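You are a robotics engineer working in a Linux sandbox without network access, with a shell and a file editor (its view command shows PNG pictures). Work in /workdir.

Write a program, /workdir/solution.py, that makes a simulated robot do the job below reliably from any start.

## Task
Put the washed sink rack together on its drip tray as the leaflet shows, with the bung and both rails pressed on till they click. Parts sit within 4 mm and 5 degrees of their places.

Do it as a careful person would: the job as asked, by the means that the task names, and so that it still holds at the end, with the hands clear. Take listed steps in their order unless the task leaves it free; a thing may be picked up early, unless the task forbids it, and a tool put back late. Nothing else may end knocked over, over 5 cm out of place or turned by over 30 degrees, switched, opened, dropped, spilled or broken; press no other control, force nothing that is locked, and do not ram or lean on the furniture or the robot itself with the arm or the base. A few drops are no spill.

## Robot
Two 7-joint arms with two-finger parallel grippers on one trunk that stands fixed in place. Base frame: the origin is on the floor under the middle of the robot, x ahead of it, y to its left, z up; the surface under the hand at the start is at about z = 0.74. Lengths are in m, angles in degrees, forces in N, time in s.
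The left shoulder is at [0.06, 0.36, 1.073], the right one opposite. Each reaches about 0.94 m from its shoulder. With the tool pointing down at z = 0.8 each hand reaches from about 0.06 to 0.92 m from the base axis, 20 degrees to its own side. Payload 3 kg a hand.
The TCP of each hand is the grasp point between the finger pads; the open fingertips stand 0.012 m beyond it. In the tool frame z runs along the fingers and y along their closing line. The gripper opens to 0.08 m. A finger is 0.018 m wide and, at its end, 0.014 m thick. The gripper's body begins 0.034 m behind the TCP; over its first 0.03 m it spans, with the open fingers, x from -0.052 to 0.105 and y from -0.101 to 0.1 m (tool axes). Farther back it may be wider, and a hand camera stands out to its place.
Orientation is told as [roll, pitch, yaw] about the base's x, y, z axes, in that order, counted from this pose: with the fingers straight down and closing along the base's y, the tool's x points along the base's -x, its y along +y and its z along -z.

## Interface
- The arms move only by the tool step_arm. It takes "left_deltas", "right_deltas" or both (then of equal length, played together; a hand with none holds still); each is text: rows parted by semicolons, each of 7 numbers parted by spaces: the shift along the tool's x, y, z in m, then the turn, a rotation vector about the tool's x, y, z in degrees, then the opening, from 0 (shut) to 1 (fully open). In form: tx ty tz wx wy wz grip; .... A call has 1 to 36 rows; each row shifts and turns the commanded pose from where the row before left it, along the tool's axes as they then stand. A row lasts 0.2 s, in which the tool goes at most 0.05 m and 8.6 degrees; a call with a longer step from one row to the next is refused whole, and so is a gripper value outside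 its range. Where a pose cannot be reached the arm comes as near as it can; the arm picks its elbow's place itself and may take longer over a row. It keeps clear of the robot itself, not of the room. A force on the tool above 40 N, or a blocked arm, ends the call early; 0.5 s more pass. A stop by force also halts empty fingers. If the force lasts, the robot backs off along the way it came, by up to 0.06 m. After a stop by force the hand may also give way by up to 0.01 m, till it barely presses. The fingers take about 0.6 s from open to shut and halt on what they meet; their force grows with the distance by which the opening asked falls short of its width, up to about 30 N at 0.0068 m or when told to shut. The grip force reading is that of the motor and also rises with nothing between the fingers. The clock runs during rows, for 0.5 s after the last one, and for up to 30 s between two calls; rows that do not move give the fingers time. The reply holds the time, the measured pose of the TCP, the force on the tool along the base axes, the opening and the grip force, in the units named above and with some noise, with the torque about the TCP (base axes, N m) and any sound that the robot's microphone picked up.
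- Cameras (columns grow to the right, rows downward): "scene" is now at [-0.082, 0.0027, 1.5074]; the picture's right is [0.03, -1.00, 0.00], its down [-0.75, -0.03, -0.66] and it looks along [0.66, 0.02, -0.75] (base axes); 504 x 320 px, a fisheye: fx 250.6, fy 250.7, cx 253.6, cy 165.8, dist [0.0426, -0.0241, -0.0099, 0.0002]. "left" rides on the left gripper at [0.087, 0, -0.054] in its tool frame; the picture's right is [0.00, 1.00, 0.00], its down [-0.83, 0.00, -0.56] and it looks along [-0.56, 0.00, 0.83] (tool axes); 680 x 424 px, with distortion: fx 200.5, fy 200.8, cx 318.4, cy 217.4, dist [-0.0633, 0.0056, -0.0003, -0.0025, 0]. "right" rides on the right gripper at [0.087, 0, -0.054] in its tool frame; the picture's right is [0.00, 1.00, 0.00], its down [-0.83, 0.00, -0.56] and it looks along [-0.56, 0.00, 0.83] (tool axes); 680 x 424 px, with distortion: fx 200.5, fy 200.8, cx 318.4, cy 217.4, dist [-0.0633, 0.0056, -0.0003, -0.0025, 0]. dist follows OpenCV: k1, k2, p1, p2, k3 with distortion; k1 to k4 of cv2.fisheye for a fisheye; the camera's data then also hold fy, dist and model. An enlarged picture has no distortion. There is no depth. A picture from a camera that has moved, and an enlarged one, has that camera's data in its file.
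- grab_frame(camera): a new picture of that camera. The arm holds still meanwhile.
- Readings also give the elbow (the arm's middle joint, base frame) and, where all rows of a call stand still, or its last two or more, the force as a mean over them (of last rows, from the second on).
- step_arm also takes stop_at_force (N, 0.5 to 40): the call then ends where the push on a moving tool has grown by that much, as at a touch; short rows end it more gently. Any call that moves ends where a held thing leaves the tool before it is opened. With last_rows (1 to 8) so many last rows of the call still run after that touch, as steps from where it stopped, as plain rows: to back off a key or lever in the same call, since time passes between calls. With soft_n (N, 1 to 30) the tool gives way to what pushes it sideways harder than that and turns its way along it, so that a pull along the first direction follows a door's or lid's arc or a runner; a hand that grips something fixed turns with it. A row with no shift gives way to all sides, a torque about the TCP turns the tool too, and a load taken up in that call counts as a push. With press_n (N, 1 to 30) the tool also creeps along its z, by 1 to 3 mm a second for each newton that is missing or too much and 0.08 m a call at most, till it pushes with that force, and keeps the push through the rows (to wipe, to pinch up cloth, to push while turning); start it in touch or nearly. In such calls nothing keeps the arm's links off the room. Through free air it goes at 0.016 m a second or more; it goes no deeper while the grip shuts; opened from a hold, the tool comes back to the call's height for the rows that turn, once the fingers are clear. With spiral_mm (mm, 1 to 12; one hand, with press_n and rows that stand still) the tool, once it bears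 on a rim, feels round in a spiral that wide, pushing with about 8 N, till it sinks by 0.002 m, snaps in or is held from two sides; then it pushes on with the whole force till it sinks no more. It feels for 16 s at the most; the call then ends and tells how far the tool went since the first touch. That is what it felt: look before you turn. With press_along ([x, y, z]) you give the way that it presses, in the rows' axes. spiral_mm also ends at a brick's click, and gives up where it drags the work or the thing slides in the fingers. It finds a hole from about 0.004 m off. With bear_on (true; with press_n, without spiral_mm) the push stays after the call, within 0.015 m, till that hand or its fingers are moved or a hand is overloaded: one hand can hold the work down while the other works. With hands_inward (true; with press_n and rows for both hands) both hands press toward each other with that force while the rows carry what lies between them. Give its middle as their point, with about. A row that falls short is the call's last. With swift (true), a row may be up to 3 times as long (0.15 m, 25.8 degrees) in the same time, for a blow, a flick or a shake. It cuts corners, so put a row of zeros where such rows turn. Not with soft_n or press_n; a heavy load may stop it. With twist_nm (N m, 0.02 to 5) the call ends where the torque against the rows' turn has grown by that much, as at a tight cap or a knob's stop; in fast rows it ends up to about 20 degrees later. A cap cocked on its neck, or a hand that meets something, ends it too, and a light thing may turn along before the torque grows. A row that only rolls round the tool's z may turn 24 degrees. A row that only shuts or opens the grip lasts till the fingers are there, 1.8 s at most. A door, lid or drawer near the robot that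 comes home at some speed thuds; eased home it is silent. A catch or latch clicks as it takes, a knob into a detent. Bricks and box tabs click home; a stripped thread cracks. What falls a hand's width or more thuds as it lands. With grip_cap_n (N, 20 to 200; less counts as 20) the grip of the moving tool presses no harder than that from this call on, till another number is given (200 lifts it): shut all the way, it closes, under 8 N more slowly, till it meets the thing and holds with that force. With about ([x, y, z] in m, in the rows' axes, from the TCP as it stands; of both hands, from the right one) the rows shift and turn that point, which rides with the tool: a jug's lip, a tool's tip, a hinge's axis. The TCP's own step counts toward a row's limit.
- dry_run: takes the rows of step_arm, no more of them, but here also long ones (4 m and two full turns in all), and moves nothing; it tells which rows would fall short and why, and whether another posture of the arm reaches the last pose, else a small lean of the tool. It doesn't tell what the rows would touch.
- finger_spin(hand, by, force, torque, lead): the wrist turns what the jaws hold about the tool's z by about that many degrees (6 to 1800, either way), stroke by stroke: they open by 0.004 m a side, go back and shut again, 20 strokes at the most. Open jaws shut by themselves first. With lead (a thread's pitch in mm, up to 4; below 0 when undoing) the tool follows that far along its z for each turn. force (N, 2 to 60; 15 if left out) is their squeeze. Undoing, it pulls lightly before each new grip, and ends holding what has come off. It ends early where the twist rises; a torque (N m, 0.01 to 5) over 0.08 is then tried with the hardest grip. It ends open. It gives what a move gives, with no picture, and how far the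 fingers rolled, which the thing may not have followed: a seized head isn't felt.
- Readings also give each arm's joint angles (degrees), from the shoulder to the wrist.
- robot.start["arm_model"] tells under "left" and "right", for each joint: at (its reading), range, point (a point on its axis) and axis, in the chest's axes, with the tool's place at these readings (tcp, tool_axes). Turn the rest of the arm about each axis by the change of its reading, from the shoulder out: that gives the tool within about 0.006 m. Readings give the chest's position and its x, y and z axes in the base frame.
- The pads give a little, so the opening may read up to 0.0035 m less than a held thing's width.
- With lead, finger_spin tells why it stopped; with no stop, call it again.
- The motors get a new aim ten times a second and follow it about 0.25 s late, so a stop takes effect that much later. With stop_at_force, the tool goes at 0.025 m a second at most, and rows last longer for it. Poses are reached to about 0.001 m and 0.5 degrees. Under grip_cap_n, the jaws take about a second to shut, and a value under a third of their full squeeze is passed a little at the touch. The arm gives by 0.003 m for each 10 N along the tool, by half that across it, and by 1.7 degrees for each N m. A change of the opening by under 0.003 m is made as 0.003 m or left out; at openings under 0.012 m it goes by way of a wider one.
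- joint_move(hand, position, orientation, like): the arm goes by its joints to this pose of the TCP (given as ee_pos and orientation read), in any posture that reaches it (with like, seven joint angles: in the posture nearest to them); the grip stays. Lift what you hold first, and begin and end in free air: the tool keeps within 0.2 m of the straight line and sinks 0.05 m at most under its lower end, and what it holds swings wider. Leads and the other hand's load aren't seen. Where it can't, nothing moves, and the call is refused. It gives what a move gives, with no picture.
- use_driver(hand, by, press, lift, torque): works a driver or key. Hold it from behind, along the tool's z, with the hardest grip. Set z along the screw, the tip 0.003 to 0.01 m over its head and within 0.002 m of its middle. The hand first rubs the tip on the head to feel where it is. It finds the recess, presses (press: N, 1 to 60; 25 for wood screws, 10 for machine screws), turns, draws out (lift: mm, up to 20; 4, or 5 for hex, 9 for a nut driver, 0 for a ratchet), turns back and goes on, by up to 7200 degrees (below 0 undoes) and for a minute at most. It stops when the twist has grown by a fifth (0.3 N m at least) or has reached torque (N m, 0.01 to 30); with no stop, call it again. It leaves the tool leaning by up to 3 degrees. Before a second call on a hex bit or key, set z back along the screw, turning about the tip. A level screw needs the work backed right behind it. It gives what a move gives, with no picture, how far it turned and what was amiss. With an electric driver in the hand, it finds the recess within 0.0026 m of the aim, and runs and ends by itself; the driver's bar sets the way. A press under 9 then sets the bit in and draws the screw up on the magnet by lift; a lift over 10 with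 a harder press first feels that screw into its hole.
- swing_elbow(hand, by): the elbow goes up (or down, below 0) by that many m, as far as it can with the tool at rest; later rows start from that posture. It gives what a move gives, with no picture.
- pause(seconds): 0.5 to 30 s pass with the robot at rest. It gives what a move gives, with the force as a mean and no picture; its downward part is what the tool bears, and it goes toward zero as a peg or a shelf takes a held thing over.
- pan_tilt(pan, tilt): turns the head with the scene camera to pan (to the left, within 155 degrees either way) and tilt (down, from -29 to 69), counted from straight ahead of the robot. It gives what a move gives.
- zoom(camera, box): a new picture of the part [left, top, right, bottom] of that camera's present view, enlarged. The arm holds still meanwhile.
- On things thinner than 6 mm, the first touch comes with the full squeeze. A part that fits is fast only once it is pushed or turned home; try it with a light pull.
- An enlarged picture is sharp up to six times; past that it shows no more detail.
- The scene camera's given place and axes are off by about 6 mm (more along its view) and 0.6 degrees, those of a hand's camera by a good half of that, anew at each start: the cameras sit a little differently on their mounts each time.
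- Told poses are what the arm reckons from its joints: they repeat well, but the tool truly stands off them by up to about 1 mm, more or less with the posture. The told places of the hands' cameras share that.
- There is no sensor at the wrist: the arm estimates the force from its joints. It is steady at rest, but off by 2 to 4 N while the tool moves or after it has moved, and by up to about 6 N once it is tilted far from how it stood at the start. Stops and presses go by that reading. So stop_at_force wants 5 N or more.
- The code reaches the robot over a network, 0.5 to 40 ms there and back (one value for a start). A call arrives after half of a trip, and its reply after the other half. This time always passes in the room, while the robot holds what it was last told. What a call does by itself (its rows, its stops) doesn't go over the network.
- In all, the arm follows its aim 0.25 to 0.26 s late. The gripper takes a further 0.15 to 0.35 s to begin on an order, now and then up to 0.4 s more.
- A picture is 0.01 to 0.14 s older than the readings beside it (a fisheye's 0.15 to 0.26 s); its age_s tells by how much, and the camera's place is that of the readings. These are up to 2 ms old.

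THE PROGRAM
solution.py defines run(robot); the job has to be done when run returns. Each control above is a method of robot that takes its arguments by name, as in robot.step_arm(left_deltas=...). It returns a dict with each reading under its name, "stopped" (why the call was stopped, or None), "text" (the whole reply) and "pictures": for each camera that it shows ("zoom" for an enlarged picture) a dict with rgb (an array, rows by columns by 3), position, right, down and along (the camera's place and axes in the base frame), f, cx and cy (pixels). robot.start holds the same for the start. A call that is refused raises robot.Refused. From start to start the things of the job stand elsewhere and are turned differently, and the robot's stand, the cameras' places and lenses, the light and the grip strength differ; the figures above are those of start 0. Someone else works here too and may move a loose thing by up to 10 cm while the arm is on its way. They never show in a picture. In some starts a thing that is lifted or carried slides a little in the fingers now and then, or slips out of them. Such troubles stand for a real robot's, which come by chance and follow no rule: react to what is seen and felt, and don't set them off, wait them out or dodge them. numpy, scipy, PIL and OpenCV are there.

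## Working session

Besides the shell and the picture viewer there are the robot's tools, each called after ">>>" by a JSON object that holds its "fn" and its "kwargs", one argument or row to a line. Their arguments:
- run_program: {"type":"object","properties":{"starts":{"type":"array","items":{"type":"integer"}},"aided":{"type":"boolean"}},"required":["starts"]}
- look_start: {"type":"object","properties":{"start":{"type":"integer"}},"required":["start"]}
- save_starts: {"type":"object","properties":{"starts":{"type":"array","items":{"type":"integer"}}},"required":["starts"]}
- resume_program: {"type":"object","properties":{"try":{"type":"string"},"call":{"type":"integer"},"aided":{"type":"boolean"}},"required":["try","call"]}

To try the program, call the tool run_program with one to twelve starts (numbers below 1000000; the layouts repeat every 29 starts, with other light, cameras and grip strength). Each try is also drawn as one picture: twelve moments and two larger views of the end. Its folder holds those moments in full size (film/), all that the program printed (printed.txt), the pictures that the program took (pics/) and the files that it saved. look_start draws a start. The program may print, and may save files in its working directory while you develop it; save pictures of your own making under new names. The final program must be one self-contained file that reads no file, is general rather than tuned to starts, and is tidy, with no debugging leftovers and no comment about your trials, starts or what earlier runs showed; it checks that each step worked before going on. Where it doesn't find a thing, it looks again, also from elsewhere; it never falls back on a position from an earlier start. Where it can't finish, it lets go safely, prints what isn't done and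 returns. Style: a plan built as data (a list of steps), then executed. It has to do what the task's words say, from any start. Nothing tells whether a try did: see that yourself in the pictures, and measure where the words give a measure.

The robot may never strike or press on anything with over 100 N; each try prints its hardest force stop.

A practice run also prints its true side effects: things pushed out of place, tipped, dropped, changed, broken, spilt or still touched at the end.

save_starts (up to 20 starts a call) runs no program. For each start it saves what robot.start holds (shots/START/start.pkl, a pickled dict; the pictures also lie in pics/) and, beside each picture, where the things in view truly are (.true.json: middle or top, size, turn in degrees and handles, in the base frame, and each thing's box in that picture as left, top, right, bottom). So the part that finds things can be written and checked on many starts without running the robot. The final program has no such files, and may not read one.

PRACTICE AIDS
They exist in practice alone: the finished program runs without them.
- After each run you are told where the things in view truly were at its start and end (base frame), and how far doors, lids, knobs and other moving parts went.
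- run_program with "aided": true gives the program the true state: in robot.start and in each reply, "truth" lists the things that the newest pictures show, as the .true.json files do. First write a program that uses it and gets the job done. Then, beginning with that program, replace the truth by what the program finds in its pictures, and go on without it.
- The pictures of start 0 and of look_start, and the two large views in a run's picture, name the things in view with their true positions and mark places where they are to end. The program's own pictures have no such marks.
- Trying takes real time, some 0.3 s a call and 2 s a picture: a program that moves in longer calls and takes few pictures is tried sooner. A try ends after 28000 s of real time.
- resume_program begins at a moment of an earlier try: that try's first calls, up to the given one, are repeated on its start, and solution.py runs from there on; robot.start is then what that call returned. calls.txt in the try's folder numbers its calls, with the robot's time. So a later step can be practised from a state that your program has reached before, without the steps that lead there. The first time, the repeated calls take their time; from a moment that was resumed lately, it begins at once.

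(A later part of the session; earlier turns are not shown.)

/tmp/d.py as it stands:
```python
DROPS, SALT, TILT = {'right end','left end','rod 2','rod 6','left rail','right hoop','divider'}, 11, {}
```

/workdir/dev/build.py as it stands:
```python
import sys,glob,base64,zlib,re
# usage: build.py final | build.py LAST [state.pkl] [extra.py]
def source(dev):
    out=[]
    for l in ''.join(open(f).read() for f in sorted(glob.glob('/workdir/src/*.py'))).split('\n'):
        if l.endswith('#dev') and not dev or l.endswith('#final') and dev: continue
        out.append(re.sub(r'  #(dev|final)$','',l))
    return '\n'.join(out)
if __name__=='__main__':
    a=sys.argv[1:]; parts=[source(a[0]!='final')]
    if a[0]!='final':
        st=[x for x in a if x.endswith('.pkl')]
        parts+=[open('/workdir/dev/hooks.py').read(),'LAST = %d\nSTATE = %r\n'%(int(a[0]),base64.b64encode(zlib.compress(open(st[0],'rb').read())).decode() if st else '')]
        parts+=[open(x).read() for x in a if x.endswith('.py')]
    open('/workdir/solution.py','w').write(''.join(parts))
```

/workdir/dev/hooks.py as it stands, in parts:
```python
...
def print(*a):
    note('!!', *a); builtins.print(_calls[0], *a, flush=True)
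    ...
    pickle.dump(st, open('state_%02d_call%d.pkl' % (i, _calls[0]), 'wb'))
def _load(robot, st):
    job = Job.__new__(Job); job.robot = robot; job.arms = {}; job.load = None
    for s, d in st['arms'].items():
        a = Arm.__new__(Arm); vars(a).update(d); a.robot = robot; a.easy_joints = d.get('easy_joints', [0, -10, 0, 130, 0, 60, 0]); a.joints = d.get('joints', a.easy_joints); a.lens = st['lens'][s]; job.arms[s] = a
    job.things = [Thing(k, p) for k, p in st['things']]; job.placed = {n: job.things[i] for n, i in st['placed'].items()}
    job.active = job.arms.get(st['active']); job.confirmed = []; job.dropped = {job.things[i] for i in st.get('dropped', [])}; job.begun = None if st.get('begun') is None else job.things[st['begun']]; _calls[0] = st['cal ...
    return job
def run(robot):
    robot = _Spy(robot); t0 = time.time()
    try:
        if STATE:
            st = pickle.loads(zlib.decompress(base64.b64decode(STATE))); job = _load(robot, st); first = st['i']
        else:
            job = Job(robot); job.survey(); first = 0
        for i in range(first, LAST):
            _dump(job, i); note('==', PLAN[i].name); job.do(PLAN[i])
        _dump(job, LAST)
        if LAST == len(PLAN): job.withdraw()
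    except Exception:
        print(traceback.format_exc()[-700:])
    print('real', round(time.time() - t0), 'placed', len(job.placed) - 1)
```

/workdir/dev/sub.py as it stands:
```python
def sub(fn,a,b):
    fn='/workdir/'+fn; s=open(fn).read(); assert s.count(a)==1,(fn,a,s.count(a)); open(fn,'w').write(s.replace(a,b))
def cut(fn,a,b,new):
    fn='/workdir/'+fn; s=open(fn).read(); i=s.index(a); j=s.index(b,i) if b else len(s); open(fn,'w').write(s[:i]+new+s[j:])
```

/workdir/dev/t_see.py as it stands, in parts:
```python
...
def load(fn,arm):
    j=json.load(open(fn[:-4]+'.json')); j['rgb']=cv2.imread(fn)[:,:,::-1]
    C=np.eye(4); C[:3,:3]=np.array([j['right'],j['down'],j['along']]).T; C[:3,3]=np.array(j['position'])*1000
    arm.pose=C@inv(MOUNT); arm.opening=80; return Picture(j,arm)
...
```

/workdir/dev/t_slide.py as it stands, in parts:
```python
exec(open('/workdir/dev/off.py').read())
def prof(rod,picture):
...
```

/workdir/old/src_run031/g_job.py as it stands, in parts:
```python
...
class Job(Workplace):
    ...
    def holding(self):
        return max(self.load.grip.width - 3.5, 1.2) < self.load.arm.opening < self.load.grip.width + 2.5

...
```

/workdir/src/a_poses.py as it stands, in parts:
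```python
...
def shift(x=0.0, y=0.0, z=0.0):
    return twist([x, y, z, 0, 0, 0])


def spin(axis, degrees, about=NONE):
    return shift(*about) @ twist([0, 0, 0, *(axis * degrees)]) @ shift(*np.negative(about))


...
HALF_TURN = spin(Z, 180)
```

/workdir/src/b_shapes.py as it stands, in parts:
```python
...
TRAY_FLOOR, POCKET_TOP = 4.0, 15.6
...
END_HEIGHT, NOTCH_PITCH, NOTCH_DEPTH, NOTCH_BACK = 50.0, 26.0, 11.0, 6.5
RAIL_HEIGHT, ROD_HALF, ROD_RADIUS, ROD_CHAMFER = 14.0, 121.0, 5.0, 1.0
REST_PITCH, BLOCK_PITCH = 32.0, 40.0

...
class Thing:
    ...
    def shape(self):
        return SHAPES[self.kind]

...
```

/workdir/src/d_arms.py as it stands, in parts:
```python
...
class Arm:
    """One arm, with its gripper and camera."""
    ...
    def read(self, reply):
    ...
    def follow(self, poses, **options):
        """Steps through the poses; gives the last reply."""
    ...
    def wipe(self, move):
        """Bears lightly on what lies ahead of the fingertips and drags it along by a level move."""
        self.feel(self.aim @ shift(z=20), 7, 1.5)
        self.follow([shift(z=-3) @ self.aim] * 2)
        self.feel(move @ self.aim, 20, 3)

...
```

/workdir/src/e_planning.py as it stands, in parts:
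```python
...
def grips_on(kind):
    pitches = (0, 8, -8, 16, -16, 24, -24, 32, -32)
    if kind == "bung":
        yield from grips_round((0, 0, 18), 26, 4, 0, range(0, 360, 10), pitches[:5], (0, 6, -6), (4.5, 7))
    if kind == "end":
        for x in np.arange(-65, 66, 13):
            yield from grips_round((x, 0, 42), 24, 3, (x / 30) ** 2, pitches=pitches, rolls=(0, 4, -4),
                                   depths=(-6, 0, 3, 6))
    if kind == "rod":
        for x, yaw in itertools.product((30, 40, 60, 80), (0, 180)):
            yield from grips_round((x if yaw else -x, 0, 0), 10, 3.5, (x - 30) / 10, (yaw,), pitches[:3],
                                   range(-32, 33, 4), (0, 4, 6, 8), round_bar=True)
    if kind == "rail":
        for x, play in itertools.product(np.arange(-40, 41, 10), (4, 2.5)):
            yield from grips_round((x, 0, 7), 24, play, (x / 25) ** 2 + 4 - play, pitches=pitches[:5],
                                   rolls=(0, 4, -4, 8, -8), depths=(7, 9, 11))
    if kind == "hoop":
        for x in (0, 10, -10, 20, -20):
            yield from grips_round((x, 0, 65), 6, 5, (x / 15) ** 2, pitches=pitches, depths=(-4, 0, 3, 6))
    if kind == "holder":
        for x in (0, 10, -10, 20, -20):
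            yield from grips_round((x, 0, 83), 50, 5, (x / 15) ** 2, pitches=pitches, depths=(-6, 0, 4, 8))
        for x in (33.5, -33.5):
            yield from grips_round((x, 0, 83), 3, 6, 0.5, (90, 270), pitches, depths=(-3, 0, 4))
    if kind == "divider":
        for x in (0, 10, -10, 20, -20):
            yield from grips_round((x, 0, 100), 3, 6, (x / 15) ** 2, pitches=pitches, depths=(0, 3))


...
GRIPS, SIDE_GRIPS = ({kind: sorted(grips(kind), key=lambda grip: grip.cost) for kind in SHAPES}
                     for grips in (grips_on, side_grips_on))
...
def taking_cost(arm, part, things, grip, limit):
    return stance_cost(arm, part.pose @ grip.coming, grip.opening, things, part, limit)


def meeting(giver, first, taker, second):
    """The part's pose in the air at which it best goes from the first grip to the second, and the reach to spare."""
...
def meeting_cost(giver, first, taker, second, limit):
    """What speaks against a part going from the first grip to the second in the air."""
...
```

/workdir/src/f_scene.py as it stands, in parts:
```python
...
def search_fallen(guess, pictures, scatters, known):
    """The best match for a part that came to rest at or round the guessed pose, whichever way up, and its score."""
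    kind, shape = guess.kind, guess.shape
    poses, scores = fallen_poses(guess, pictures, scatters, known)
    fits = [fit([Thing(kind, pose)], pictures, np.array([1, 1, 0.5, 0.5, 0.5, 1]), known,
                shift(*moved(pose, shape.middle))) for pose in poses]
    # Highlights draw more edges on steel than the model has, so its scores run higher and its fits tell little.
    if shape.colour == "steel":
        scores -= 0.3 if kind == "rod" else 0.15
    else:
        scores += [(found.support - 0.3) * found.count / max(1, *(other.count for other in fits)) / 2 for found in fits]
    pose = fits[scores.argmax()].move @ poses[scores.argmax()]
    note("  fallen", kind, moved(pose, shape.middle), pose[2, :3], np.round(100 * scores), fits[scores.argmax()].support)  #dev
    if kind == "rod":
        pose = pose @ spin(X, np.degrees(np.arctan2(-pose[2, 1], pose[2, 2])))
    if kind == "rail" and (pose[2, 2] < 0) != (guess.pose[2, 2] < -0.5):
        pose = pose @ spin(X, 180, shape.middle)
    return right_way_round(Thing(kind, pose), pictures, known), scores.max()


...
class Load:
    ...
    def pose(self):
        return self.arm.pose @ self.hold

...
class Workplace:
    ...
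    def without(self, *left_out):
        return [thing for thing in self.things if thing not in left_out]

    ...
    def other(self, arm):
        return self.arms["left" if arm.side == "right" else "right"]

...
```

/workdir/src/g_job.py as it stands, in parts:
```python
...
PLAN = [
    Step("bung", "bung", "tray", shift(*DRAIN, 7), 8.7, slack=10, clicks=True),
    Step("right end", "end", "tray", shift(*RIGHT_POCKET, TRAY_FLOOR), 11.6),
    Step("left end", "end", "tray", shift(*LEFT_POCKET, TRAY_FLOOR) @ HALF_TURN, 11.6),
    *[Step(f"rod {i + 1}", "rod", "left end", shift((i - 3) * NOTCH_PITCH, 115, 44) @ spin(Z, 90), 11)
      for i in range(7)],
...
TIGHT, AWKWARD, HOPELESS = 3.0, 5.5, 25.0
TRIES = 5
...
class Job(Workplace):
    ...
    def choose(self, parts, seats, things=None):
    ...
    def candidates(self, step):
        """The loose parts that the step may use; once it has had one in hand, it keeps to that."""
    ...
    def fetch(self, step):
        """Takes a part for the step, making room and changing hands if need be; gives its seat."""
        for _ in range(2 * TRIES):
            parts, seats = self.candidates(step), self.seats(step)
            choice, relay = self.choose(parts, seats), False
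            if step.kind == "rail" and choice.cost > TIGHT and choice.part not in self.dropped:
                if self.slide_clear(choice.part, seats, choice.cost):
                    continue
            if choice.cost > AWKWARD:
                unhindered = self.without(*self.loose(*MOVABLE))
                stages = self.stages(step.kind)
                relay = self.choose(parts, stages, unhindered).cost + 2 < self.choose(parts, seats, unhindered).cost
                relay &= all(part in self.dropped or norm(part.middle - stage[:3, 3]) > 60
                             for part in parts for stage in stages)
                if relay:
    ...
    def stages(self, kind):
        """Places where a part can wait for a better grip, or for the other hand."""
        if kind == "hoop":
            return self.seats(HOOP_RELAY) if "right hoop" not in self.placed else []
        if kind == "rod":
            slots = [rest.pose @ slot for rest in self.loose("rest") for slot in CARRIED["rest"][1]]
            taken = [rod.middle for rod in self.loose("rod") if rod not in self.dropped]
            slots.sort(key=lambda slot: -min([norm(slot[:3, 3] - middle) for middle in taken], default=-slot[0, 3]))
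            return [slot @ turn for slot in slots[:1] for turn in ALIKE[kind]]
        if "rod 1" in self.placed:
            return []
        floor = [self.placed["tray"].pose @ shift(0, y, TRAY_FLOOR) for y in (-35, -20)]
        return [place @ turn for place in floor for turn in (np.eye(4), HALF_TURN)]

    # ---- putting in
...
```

```bash
cd /workdir; cat > dev/t_turn.py <<'E'
exec(open('/workdir/dev/off.py').read())
h=open('/workdir/dev/hooks.py').read(); exec(h[h.index('def _load'):h.index('def run(')])
st=pickle.load(open('/workdir/runs/060_start228/state_10_call428.pkl','rb')); job=_load(None,st)
part=job.begun
for base,name in (('left end',10),('right end',11)):
    part.pose=job.placed[base].pose@PLAN[name].place@spin(X,180,part.shape.middle)
    seats=job.seats(PLAN[name]); others=job.without(part)
    for arm in job.arms.values():
        costs={g:g.cost+taking_cost(arm,part,others,g,25) for g in SIDE_GRIPS['rail']}
        ok=sorted(costs,key=costs.get)[:12]
        print(base,arm.side,[(g.holding[:3,3].round(),round(costs[g],1)) for g in ok[:3]])
        g=ok[0]; taker=job.other(arm)
        for g2 in GRIPS['rail'][:3]+GRIPS['rail'][40:42]:
            print('   ',g2.coming[:3,3],meeting_cost(arm,g,taker,g2,25),meeting(arm,g,taker,g2)[1])
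    t0=time.time(); c=job.choose([part],seats); print(c.cost,c.arm and c.arm.side,c.then and (c.grip.holding,c.then.grip.coming,meeting(c.arm,c.grip,c.then.arm,c.then.grip)),time.time()-t0)
E
python3 dev/t_turn.py
```

```text
left end right [(array([26.,  0.,  0.]), inf), (array([26., -0.,  0.]), inf), (array([-26.,   0.,   0.]), inf)]
    [-0.  0. 14.] 1.9881018571309257 59.61090603822542
    [ 0. -0. 14.] 1.7874478759778751 148.31673683564745
    [-10.   0.  14.] 0.4488905860332757 59.196541141163266
    [20.  0. 16.] inf 60.338616248505446
    [20. -0. 16.] inf 148.31673683564745
left end left [(array([26.,  0., -2.]), np.float64(0.4)), (array([39.,  0.,  0.]), np.float64(0.4)), (array([-26.,   0.,  -2.]), np.float64(0.4))]
    [-0.  0. 14.] 1.9881018571309226 59.61090603822542
    [ 0. -0. 14.] 1.787430791665887 148.45922231740346
    [-10.   0.  14.] 0.4488905860332759 59.19654114116324
    [20.  0. 16.] inf 60.19965638171752
    [20. -0. 16.] inf 148.45922231740346
25.0 None None 23.659988164901733
right end right [(array([-39.,  -0.,   0.]), np.float64(0.5)), (array([-39.,   0.,   0.]), np.float64(0.5)), (array([-39.,  -0.,  -2.]), np.float64(0.5))]
    [-0.  0. 14.] 0.11653838238670737 148.1683947643421
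    [ 0. -0. 14.] 0.31717444721547905 59.61090603822542
    [-10.   0.  14.] 0.845618307609628 148.1683947643421
    [20.  0. 16.] 0.005108212137933417 148.1683947643421
    [20. -0. 16.] 0.21289290517966672 58.918927900078074
right end left [(array([-39.,  -0.,   0.]), np.float64(0.4)), (array([-39.,   0.,   0.]), np.float64(0.4)), (array([-26.,   0.,  -2.]), np.float64(0.4))]
    [-0.  0. 14.] 0.11653838238670737 148.1683947643421
    [ 0. -0. 14.] 0.31717444721547905 59.61090603822542
    [-10.   0.  14.] 0.845618307609628 148.1683947643421
    [20.  0. 16.] 0.005108212137933417 148.1683947643421
    [20. -0. 16.] 0.212892905179667 58.918927900078046
1.2154111885914194 right (array([[  1.,   0.,  -0., -39.],
       [  0.,   1.,   0.,   0.],
       [  0.,   0.,   1.,   0.],
       [  0.,   0.,   0.,   1.]]), array([[ 1., -0., -0., 10.],
       [-0., -1.,  0., -0.],
       [-0.,  0., -1., 16.],
       [ 0.,  0.,  0.,  1.]]), (array([[ -0.26,  -0.97,   0.  , 650.  ],
       [ -0.  ,   0.  ,   1.  ,   0.  ],
       [ -0.97,   0.26,  -0.  , 980.  ],
       [  0.  ,   0.  ,   0.  ,   1.  ]]), np.float64(149.04020075028023))) 11.719236373901367
```

```bash
cd /workdir; cat > /tmp/e.py <<'E'
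exec(open('/workdir/dev/sub.py').read())
sub('src/g_job.py','''        if "rod 1" in self.placed:
            return []
        floor = [self.placed["tray"].pose @ shift(0, y, TRAY_FLOOR) for y in (-35, -20)]
        return [place @ turn for place in floor for turn in (np.eye(4), HALF_TURN)]
''','''        if kind == "rail":
            places = [self.placed["rod 4"].pose @ shift(x, 0, ROD_RADIUS) @ spin(Z, 90) for x in (-45, -70)]
        else:
            places = [self.placed["tray"].pose @ shift(0, y, TRAY_FLOOR) for y in (-35, -20)]
        return [place @ turn for place in floor for turn in (np.eye(4), HALF_TURN)]
''') if False else None
sub('src/g_job.py','''        if "rod 1" in self.placed:
            return []
        floor = [self.placed["tray"].pose @ shift(0, y, TRAY_FLOOR) for y in (-35, -20)]
        return [place @ turn for place in floor for turn in (np.eye(4), HALF_TURN)]
''','''        on_floor = [self.placed["tray"].pose @ shift(0, y, TRAY_FLOOR) for y in (-35, -20)]
        on_rods = [shift(z=ROD_HEIGHT + ROD_RADIUS) @ place for place in on_floor if kind == "rail"]
        places = on_rods if "rod 1" in self.placed else on_floor
        return [place @ turn for place in places for turn in (np.eye(4), HALF_TURN)]
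''')
sub('src/g_job.py','''shift((i - 3) * NOTCH_PITCH, 115, 44)''','''shift((i - 3) * NOTCH_PITCH, 115, ROD_HEIGHT)''')
sub('src/b_shapes.py','''RAIL_HEIGHT, ROD_HALF, ROD_RADIUS, ROD_CHAMFER = 14.0, 121.0, 5.0, 1.0
''','''RAIL_HEIGHT, ROD_HEIGHT, ROD_HALF, ROD_RADIUS, ROD_CHAMFER = 14.0, 44.0, 121.0, 5.0, 1.0
''')
sub('src/f_scene.py','''        scores += [(found.support - 0.3) * found.count / max(1, *(other.count for other in fits)) / 2 for found in fits]
''','''        most = max(1, *(found.count for found in fits))
        scores += [(found.support - 0.3) * found.count / most / 2 - 0.2 for found in fits]
''')
E
python3 /tmp/e.py; cat > dev/t_turn.py <<'E'
exec(open('/workdir/dev/off.py').read())
h=open('/workdir/dev/hooks.py').read(); exec(h[h.index('def _load'):h.index('def run(')])
st=pickle.load(open('/workdir/runs/060_start228/state_10_call428.pkl','rb')); job=_load(None,st)
part=job.begun
part.pose=job.placed['left end'].pose@PLAN[10].place@spin(X,180,part.shape.middle)
st['things'][st['begun']]=('rail',part.pose); pickle.dump(st,open('/tmp/st228.pkl','wb'))
t0=time.time(); c=job.choose([part],job.stages('rail')); print(c.cost,c.arm and c.arm.side,c.seat,c.then and (c.grip.holding,c.then.grip.coming,meeting(c.arm,c.grip,c.then.arm,c.then.grip)),time.time()-t0)
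part.pose=c.seat; c=job.choose([part],job.seats(PLAN[10])); print(c.cost,c.arm.side,c.grip.coming)
E
python3 dev/t_turn.py; cat > dev/x_limit.py <<'E'

_limit_follow = Arm.follow
_t_begin = time.time()
def _limited(arm, poses, **k):
    if time.time() - _t_begin > MAX_REAL: raise RuntimeError('test limit')
    return _limit_follow(arm, poses, **k)
Arm.follow = _limited
MAX_REAL = 700
E
```

```text
2.355791677407727 left [[  1.     0.    -0.   773.68]
 [ -0.     1.    -0.    64.77]
 [  0.     0.     1.   793.94]
 [  0.     0.     0.     1.  ]] (array([[ 1.,  0., -0., 39.],
       [ 0.,  1.,  0.,  0.],
       [ 0.,  0.,  1.,  0.],
       [ 0.,  0.,  0.,  1.]]), array([[  0.96,  -0.  ,   0.28, -11.93],
       [ -0.  ,  -1.  ,  -0.  ,   0.  ],
       [  0.28,   0.  ,  -0.96,  13.73],
       [  0.  ,   0.  ,   0.  ,   1.  ]]), (array([[ -0.37,   0.93,  -0.05, 650.  ],
       [  0.14,   0.  ,  -0.99,   0.  ],
       [ -0.92,  -0.37,  -0.13, 980.  ],
       [  0.  ,   0.  ,   0.  ,   1.  ]]), np.float64(144.18213496002042))) 11.92188811302185
0.6796972982452457 left [[-1.  0.  0. -0.]
 [ 0.  1.  0.  0.]
 [-0.  0. -1. 18.]
 [ 0.  0.  0.  1.]]
```

```bash
cd /workdir; python3 dev/build.py 12 /tmp/st228.pkl dev/x_limit.py
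```

```text
(no output)
```

>>> {"fn": "resume_program", "kwargs": {
  "try": "060_start228",
  "call": 428,
  "aided": true
}}

```text
start 228: the program ran to its end; ended at 1112 s after 75 calls; force stops 0; side effects: none; picture: runs/063_start228/film.png
truly, at the start (base frame, m): rack end middle [0.819, -0.118, 0.77], turned -94.0 degrees; rack end middle [0.777, -0.185, 0.77], turned 93.0 degrees; rack rod middle [0.667, 0.44, 0.759], turned 177.0 degrees; rack rod middle [0.699, 0.438, 0.759], turned 177.0 degrees; rack rod middle [0.73, 0.436, 0.759], turned 177.0 degrees; rack rod middle [0.762, 0.434, 0.759], turned 177.0 degrees; rack rod middle [0.794, 0.433, 0.759], turned 177.0 degrees; rack rod middle [0.826, 0.431, 0.759], turned 177.0 degrees; rack rod middle [0.858, 0.429, 0.759], turned 177.0 degrees; plate hoop middle [0.9, -0.281, 0.778], turned -114.0 degrees; plate hoop middle [0.884, -0.317, 0.778], turned -114.0 degrees; chopstick holder middle [0.66, -0.252, 0.785], turned -91.0 degrees; cross divider middle [0.745, -0.352, 0.792], turned -116.0 degrees; drain bung middle [0.592, -0.177, 0.752], turned -80.0 degrees; clamp rail middle [0.575, 0.232, 0.747], turned 17.0 degrees; clamp rail middle [0.596, -0.035, 0.747], turned 17.0 degrees
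truly, at the end (base frame, m): rack end middle [0.777, 0.019, 0.774], turned -90.0 degrees; rack end middle [0.777, 0.248, 0.774], turned 90.0 degrees; rack rod middle [0.854, 0.133, 0.788], turned 0.0 degrees; rack rod middle [0.829, 0.133, 0.788], turned 180.0 degrees; rack rod middle [0.803, 0.133, 0.788], turned 0.0 degrees; rack rod middle [0.777, 0.133, 0.788], turned 0.0 degrees; rack rod middle [0.751, 0.133, 0.788], turned 0.0 degrees; rack rod middle [0.725, 0.134, 0.788], turned 0.0 degrees; rack rod middle [0.699, 0.133, 0.788], turned 0.0 degrees; plate hoop middle [0.9, -0.281, 0.778], turned -114.0 degrees; chopstick holder middle [0.66, -0.252, 0.785], turned -91.0 degrees; cross divider middle [0.745, -0.352, 0.792], turned -116.0 degrees; drain bung middle [0.717, -0.038, 0.76], turned 31.0 degrees; clamp rail middle [0.777, 0.019, 0.801], turned 90.0 degrees; clamp rail middle [0.777, 0.248, 0.801], turned -90.0 degrees; drip tray middle [0.777, 0.099, 0.749], turned -90.0 degrees
503 real 205 placed 12
```

```bash
cd /workdir; grep -v "sees\|offer" runs/063_start228/notes.txt | cut -c1-150 | head -24; python3 dev/build.py 12 runs/060_start276/state_11_call401.pkl dev/x_limit.py
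```

```text
428 == left rail
428 take rail left 2.4 [39.  0.  0.] [-0.2  0.  -0.   0. ] [ 53.7 -81.1 160.7   0. ]
433 before take [-0.  -1.3  0.1 -0.   0.  -0.1] 0.88 158
436 gripped 23.5 [-0.3 -0.4  1.1  0.2  0.1  0.1] [-2.1 -3.1  2.1]
438 meeting [635.5   5.4 944.2 -70.8 -82.5   4.3   0. ] [653.7 -15.3 989.2  70.8  82.5   4.3  -0. ]
440 in hand [ 0.2  0.2  0.3 -0.  -0.1  0. ] 0.95 72
444 gripped 23.5 [-1.2  0.3  0.3 -0.  -0.4 -0.3] [ 0.1 -3.2  3.4]
452 in hand [-1.   0.3 -0.5 -0.1 -0.3  0.1] 0.81 142
456 down [ 0.7 -0.4  0.7] [-1.7 -1.2  5.4]
459 take rail left 0.7 [-0.  0. 18.] [-0.2  0.  -0.   0. ] [-0.2  0.  -0.   0. ]
467 before take [-0.5  0.1  0.  -0.  -0.  -0. ] 0.91 228
470 gripped 23.2 [ 1.  -0.2 -0.2  0.  -0.3  0.1] [-1.4 -4.5  0.8]
473 in hand [ 0.3  0.2  0.  -0.1  0.1 -0. ] 0.9 147
473 rack [-0.5 -0.2  0.5] -0.16 [773.7  98.7] 0.71 326
473 base [ 0.  -0.   0.1] -0.02 0.78 217
478 down [0.3 0.1 1.3] [-4.  -2.1  6.3]
479    heard: snap
479 pressed [ 2.1 -0.   0. ] 1
483 rack [2.  0.7 0.9] -0.19 [775.1  99.4] 0.66 231
483 after [-0.7 -0.7 -0.1  0.  -0.   0.3] 0.89 228
483 == right rail
483 take rail left 3.0 [31.5 -0.  17.9] [-73.3  -7.7  -2.3   0. ] [-0.4 -0.1 -8.   0. ]
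488 before take [-0.  -0.1  0.6 -0.   0.   0. ] 0.9 243
491 gripped 23.2 [-0.1  0.3  1.  -0.  -0.4 -0. ] [-1.  -1.9  1.7]
```

>>> {"fn": "resume_program", "kwargs": {
  "try": "060_start276",
  "call": 401,
  "aided": true
}}

```text
start 276: the program ran to its end; ended at 924 s after 32 calls; force stops 0; side effects: none; picture: runs/064_start276/film.png
truly, at the start (base frame, m): rack end middle [0.78, -0.136, 0.77], turned -89.0 degrees; rack end middle [0.827, -0.183, 0.77], turned 90.0 degrees; rack rod middle [0.702, 0.488, 0.759], turned 160.0 degrees; rack rod middle [0.732, 0.477, 0.759], turned 160.0 degrees; rack rod middle [0.762, 0.466, 0.759], turned 160.0 degrees; rack rod middle [0.792, 0.456, 0.759], turned 160.0 degrees; rack rod middle [0.822, 0.445, 0.759], turned 160.0 degrees; rack rod middle [0.853, 0.434, 0.759], turned 160.0 degrees; rack rod middle [0.883, 0.423, 0.759], turned 160.0 degrees; plate hoop middle [0.881, -0.295, 0.778], turned -83.0 degrees; plate hoop middle [0.886, -0.335, 0.778], turned -83.0 degrees; chopstick holder middle [0.661, -0.238, 0.785], turned -82.0 degrees; cross divider middle [0.705, -0.323, 0.792], turned -93.0 degrees; drain bung middle [0.569, -0.186, 0.752], turned -83.0 degrees; clamp rail middle [0.571, 0.222, 0.747], turned 10.0 degrees; clamp rail middle [0.597, -0.018, 0.747], turned 22.0 degrees
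truly, at the end (base frame, m): rack end middle [0.777, 0.018, 0.774], turned -90.0 degrees; rack end middle [0.778, 0.249, 0.774], turned 90.0 degrees; rack rod middle [0.855, 0.133, 0.788], turned 0.0 degrees; rack rod middle [0.83, 0.133, 0.788], turned 0.0 degrees; rack rod middle [0.804, 0.133, 0.788], turned 0.0 degrees; rack rod middle [0.778, 0.133, 0.788], turned 0.0 degrees; rack rod middle [0.752, 0.133, 0.788], turned 0.0 degrees; rack rod middle [0.725, 0.133, 0.788], turned 0.0 degrees; rack rod middle [0.7, 0.133, 0.788], turned 0.0 degrees; plate hoop middle [0.881, -0.295, 0.778], turned -83.0 degrees; plate hoop middle [0.886, -0.335, 0.778], turned -83.0 degrees; chopstick holder middle [0.661, -0.238, 0.785], turned -82.0 degrees; cross divider middle [0.705, -0.323, 0.792], turned -93.0 degrees; drain bung middle [0.717, -0.039, 0.76], turned -103.0 degrees; clamp rail middle [0.778, 0.249, 0.801], turned 90.0 degrees; clamp rail middle [0.777, 0.018, 0.801], turned -90.0 degrees
433 real 56 placed 12
```

```bash
cd /workdir; grep -v "sees\|offer" runs/064_start276/notes.txt | cut -c1-150 | head -24; sed -n 1,12p runs/064_start276/track.txt | cut -c1-170; python3 dev/build.py 5 runs/060_start265/state_04_call207.pkl dev/x_limit.py
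```

```text
401 == right rail
401 slide 3.31 1.19 [ -3.7 -28.4  -0. ]
411 slid [ 8.4 -9.7 -0.  -0.  -0.   0.1] 0.68
411 take rail left 2.1 [-30.  -0.  18.] [-68.1   0.    0.   -0. ] [-180.3   -0.     0.     0. ]
416 before take [ 7.1 -0.1  0.5 -0.   0.  -0. ] 0.93 190
419 gripped 23.1 [-1.3  1.3  0.4  0.1 -0.3 -0.2] [ 1.  -1.1  0.6]
422 in hand [ 0.3  0.4 -0.7 -0.1 -0.1 -0.1] 0.83 104
422 rack [ 2.1 -1.3  0.2] -0.02 [777.7  98.6] 0.78 325
422 base [ 0.2 -0.1  0.1] 0.01 0.84 133
428 down [ 1.2 -0.1  1.7] [-1.5 -0.6  4.9]
429    heard: snap
429 pressed [ 1.5 -0.6  0.6] 1
433 rack [ 1.3 -0.6  0.2] 0.11 [778.9  98. ] 0.71 337
433 after [-0.3 -0.1  0.4  0.   0.1  0. ] 0.92 188
433 !! real 56 placed 12
402 left [-175.6 -268.2  106.5] [1.4 0.1 0.5] [-0.4 -0.1  0.2] 79.8 [ 0.6 -0.2  0.9] {} False
404 left [0. 0. 0.] [1.4 0.2 0.5] [-0.4 -0.1  0.2] 0.0 [ 0.7 -0.1  1.1] {} False
405 left [   1.6   -7.8 -167.3] [ 1.2 -0.6 -0.6] [-0.2 -0.1  0.2] 0.0 [-0.1  0.5  1.4] {} False
406 left [ -0.   0. -20.] [ 1.1 -0.9 14.8] [-0.1 -0.9  0.2] 0.0 [0.4 0.2 3.7] {'stop_at_force': 7} True
407 left [ 0.  0. -3.] [ 2.1 -1.1  3.2] [-0.1 -0.9  0.4] 0.0 [-1.2  1.3  6.6] {} False
408 left [ -3.7 -28.4  -0. ] [ 1.6 -0.2  1.5] [-0.2 -0.1  0.3] 0.0 [0.6 1.7 7.2] {'stop_at_force': 20} False
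409 left [ 0.  0. 40.] [ 0.8 -0.8 -0.7] [-0.3 -0.   0.3] 0.0 [-1.7  0.9 -0.9] {} False
410 left [0. 0. 0.] [ 1.7 -1.   0. ] [-0.3 -0.   0.3] 49.9 [-1.4  0.4 -0.1] {} False
412 left [  4.6  19.3 135.5] [ 1.1 -0.1 -0.3] [-0.3 -0.   0.2] 79.8 [-0.8  1.  -1.1] {} False
414 left [   8.5  -26.7 -132.3] [ 1.7 -0.7 -0.6] [-0.3 -0.   0.2] 52.0 [ 0.8  0.1 -0.1] {} False
417 left [ -2.6   6.6 -25. ] [ 1.6 -0.4 -0.7] [-0.3 -0.   0.2] 32.0 [ 0.3 -1.5  1. ] {} False
418 left [ -0.   0. -25.] [ 1.7 -0.7 -0.5] [-0.3 -0.   0.2] 32.0 [ 1.1 -1.2  0.5] {'stop_at_force': 12} False
```

>>> {"fn": "resume_program", "kwargs": {
  "try": "060_start265",
  "call": 207,
  "aided": true
}}

```text
start 265: the program ran to its end; ended at 498 s after 21 calls; force stops 0; side effects: none; picture: runs/065_start265/film.png
truly, at the start (base frame, m): rack end middle [0.841, -0.12, 0.77], turned -97.0 degrees; rack end middle [0.796, -0.179, 0.77], turned 90.0 degrees; rack rod middle [0.705, 0.442, 0.759], turned -170.0 degrees; rack rod middle [0.737, 0.447, 0.759], turned -170.0 degrees; rack rod middle [0.769, 0.452, 0.759], turned -170.0 degrees; rack rod middle [0.8, 0.458, 0.759], turned -170.0 degrees; rack rod middle [0.832, 0.463, 0.759], turned -170.0 degrees; rack rod middle [0.863, 0.469, 0.759], turned -170.0 degrees; rack rod middle [0.895, 0.474, 0.759], turned -170.0 degrees; plate hoop middle [0.834, -0.296, 0.778], turned -92.0 degrees; plate hoop middle [0.833, -0.336, 0.778], turned -92.0 degrees; chopstick holder middle [0.594, -0.269, 0.785], turned -116.0 degrees; cross divider middle [0.652, -0.363, 0.792], turned -83.0 degrees; drain bung middle [0.755, -0.232, 0.752], turned -56.0 degrees; clamp rail middle [0.561, 0.219, 0.747], turned 3.0 degrees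; clamp rail middle [0.575, -0.015, 0.747], turned 12.0 degrees
truly, at the end (base frame, m): rack end middle [0.776, 0.02, 0.774], turned -90.0 degrees; rack end middle [0.774, 0.249, 0.774], turned 90.0 degrees; rack rod middle [0.853, 0.135, 0.788], turned 1.0 degrees; rack rod middle [0.827, 0.134, 0.788], turned 0.0 degrees; rack rod middle [0.769, 0.453, 0.759], turned -170.0 degrees; rack rod middle [0.801, 0.458, 0.759], turned -170.0 degrees; rack rod middle [0.832, 0.464, 0.759], turned -170.0 degrees; rack rod middle [0.864, 0.469, 0.759], turned -170.0 degrees; rack rod middle [0.895, 0.475, 0.759], turned -170.0 degrees; plate hoop middle [0.834, -0.296, 0.778], turned -92.0 degrees; plate hoop middle [0.833, -0.336, 0.778], turned -92.0 degrees; chopstick holder middle [0.594, -0.269, 0.785], turned -116.0 degrees; cross divider middle [0.652, -0.363, 0.792], turned -83.0 degrees; drain bung middle [0.716, -0.038, 0.76], turned -45.0 degrees; clamp rail middle [0.561, 0.219, 0.747], turned 3.0 degrees; clamp rail middle [0.575, -0.015, 0.747], turned 12.0 degrees
228 real 36 placed 5
```

```bash
cd /workdir; python3 - <<'E'
exec(open('/workdir/dev/sub.py').read())
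sub('src/d_arms.py','self.follow([shift(z=-3) @ self.aim] * 2)','self.follow([shift(z=-5) @ self.aim] * 3)')
E
grep -H " slide [0-9]" runs/0[3-6]*/notes.txt | awk '{print $1,$3,$4}' | sed 's/runs.//;s/.notes.txt//' | tr '\n' ';'; echo; grep -H " drag " runs/0[3-6]*/notes.txt | cut -c1-150; grep -v "sees\|offer" runs/065_start265/notes.txt | cut -c1-150; cat dev/sumry.py | head -30
```

```text
038_start12:296 7.97 4.08;038_start12:306 4.08 3.31;040_start70:289 6.87 3.68;040_start70:300 3.87 2.9;040_start73:345 3.4 1.32;040_start75:293 5.26 2.97;042_start64:324 5.19 2.08;042_start73:272 3.31 1.14;043_start65:273 4.07 1.32;043_start73:269 3.94 1.33;043_start75:287 4.99 2.73;044_start17:302 5.26 2.97;044_start17:312 3.44 1.32;044_start7:381 4.07 1.33;045_start12:310 25.0 4.06;045_start12:319 4.06 3.41;045_start7:293 4.07 1.32;058_start20035:365 3.0 0.94;058_start25:266 3.06 0.93;060_start1001:426 3.51 1.33;060_start276:401 3.31 1.19;064_start276:401 3.31 1.19;
runs/044_start1/notes.txt:372 drag hoop [820.7 -61.5 745.1] [-50.   0.   0.] inf right [ 0.  0. -0.  0.]
runs/044_start1/notes.txt:406 drag hoop [985.9 187.7 745.1] [-50.   0.   0.] inf right [ 0.  0. -0.  0.]
runs/044_start1/notes.txt:441 drag hoop [984.9  74.5 745.1] [-50.   0.   0.] inf right [ 0.  0. -0.  0.]
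runs/044_start1/notes.txt:479 drag hoop [984.5  74.3 745.1] [-50.   0.   0.] inf right [ 0.  0. -0.  0.]
runs/044_start1/notes.txt:515 drag hoop [986.1 187.4 745.1] [-50.   0.   0.] inf right [ 0.  0. -0.  0.]
runs/044_start1/notes.txt:551 drag hoop [984.2  79.5 745.1] [-50.   0.   0.] inf right [ 0.  0. -0.  0.]
runs/044_start1/notes.txt:589 drag hoop [985.  206.2 745.1] [-50.   0.   0.] inf right [ 0.  0. -0.  0.]
runs/044_start1/notes.txt:624 drag hoop [982.2 109.4 745.1] [-50.   0.   0.] inf right [ 0.  0. -0.  0.]
runs/044_start1/notes.txt:660 drag hoop [984.4  79.6 745.1] [-50.   0.   0.] inf right [ 0.  0. -0.  0.]
runs/044_start10/notes.txt:364 drag hoop [ 971.3 -119.8  745.1] [-50.   0.   0.] inf right [ 0.  0. -0.  0.]
runs/044_start10/notes.txt:389 drag hoop [ 971.6 -119.7  745.1] [-50.   0.   0.] inf right [ 0.  0. -0.  0.]
runs/044_start10/notes.txt:415 drag hoop [ 971.5 -119.3  745.1] [-50.   0.   0.] inf right [ 0.  0. -0.  0.]
runs/044_start10/notes.txt:440 drag hoop [ 962.8 -118.8  745.1] [-50.   0.   0.] inf right [ 0.  0. -0.  0.]
runs/044_start10/notes.txt:465 drag hoop [ 971.4 -121.4  745.1] [-50.   0.   0.] inf right [ 0.  0. -0.  0.]
runs/044_start10/notes.txt:490 drag hoop [ 971.6 -119.5  745.1] [-50.   0.   0.] inf right [ 0.  0. -0.  0.]
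runs/044_start10/notes.txt:516 drag hoop [ 971.6 -119.4  745.1] [-50.   0.   0.] inf right [ 0.  0. -0.  0.]
runs/044_start10/notes.txt:541 drag hoop [ 971.6 -120.7  745.1] [-50.   0.   0.] inf right [ 0.  0. -0.  0.]
runs/044_start10/notes.txt:566 drag hoop [ 971.3 -121.5  745.1] [-50.   0.   0.] inf right [ 0.  0. -0.  0.]
runs/044_start62/notes.txt:383 drag hoop [971.1  -9.7 745.1] [-50.   0.   0.] inf right [ 0.  0. -0.  0.]
runs/044_start62/notes.txt:418 drag hoop [971.6  53.3 745.1] [-50.   0.   0.] inf right [ 0.  0. -0.  0.]
runs/044_start62/notes.txt:444 drag hoop [974.9 -10.6 745.1] [-50.   0.   0.] inf right [ 0.  0. -0.  0.]
runs/044_start62/notes.txt:470 drag hoop [974.7 -10.9 745.1] [-50.   0.   0.] inf right [ 0.  0. -0.  0.]
runs/044_start62/notes.txt:494 drag hoop [971.1 -10.  745.1] [-50.   0.   0.] inf right [ 0.  0. -0.  0.]
runs/044_start62/notes.txt:528 drag hoop [973.6  70.2 745.1] [-50.   0.   0.] inf right [ 0.  0. -0.  0.]
runs/044_start62/notes.txt:564 drag hoop [973.6  70.7 745.1] [-50.   0.   0.] inf right [ 0.  0. -0.  0.]
runs/044_start62/notes.txt:591 drag hoop [975.3 -10.6 745.1] [-50.   0.   0.] inf right [ 0.  0. -0.  0.]
runs/044_start62/notes.txt:626 drag hoop [971.6  53.5 745.1] [-50.   0.   0.] inf right [ 0.  0. -0.  0.]
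runs/045_start62/notes.txt:305 drag rail [738.6 -11.4 771.2] [-50.   0.   0.] 0.07 right [90.  0. -0.  0.]
runs/060_start1001/notes.txt:601 drag divider [750.8 -86.4 794.7] [ -0. -50.   0.] 0.01 right [60.  0. -0.  0.]
runs/062_start228/notes.txt:449 drag rail [776.6 252.2 808.9] [ -0. -50.   0.] 0.01 left [ 0.  0. -0.  0.]
runs/062_start228/notes.txt:825 drag rail [829.5 359.8 754. ] [-50.   0.   0.] inf right [ 0.  0. -0.  0.]
207 == rod 2
207 take rod left 5.7 [28.9  3.7  7. ] [-77.8   6.8 -27.    0. ] [-87.3   8.6 -35.7   0. ]
212   slide [ 0. -0.  0.]
212 before take [-0.5  3.2 -0.1 -0.   0.   0.1] 0.62 116
215 gripped 8.8 [ 0.9 -0.7 -0.2  0.1  0.1  0. ] [-0.5  0.4  1.5]
219   slide [0.  0.2 0. ]
219 in hand [ 0.6  0.5  0.  -0.5  0.   0.4] 0.86 66
219 rack [-0.8 -0.6  0.8] -0.08 [774.   99.1] 0.88 169
219 base [-0.   0.1  0. ] 0.0 0.9 117
224 down [ 0.3 -0.5  0.1] [-1.5  0.3  7.1]
228 rack [ 0.6 -0.3  0.5] 0.16 [774.7  98.6] 0.81 163
228 after [ 0.2 -0.2  0.1  0.   0.  -0.1] 0.78 142
228 !! real 36 placed 5
import sys,re,numpy as np
for r in sys.argv[1:]:
    print(r); cur=''; L=open(r+'/notes.txt').read().split('\n'); prev=''
    for l in L:
        if ' == ' in l: cur=l.split('==')[1].strip()
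        m=re.search(r'in hand \[(.*)\] (.*)',l)
        if m:
            v=[float(x) for x in m[1].split()]
            if max(map(abs,v))>1.6 or float(m[2].split()[0])<0.6: print('  ',cur,'|',l.strip())
        m=re.search(r'after \[(.*)\] (.*)',l)
        if m:
            v=[float(x) for x in m[1].split()]
            if max(map(abs,v))>2 or float(m[2].split()[0])<0.55: print('  ',cur,'|',l.strip())
        m=re.search(r'before take \[(.*)\] (.*)',l)
        if m:
            v=[float(x) for x in m[1].split()]
            if max(map(abs,v))>2.5 or float(m[2].split()[0])<0.55: print('  ',cur,'|',l.strip())
        if re.search('LOST|!!|SPIRAL|RETRY|SAGGED|FINGERTIPS|make room|STOPPED',l) and 'it sank' not in l: print('  ',cur,'|',l.strip()[:130], ('<- '+prev.strip()[:40]) if 'SPIRAL' in l else '')
        if ' down ' in l: prev=l
```

```bash
cd /workdir; python3 - <<'E'
exec(open('/workdir/dev/sub.py').read())
sub('src/g_job.py','''        for _ in range(2 * TRIES):
            parts, seats = self.candidates(step), self.seats(step)
            choice, relay = self.choose(parts, seats), False
            if step.kind == "rail" and choice.cost > TIGHT and choice.part not in self.dropped:
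''','''        for attempt in range(2 * TRIES):
            parts, seats = self.candidates(step), self.seats(step)
            choice, relay = self.choose(parts, seats), False
            if step.kind == "rail" and choice.cost > TIGHT and choice.part not in self.dropped and attempt < TRIES:
''')
E
echo "DROPS, SALT, TILT = {'bung','left end','rod 1','rod 4','rod 7','right rail','left hoop','holder'}, 23, {}
MAX_REAL = 2100" > /tmp/d.py; python3 dev/build.py 16 dev/x_droptest.py dev/x_limit.py /tmp/d.py; rm -rf old/src_run066; cp -r src old/src_run066
```

```text
(no output)
```

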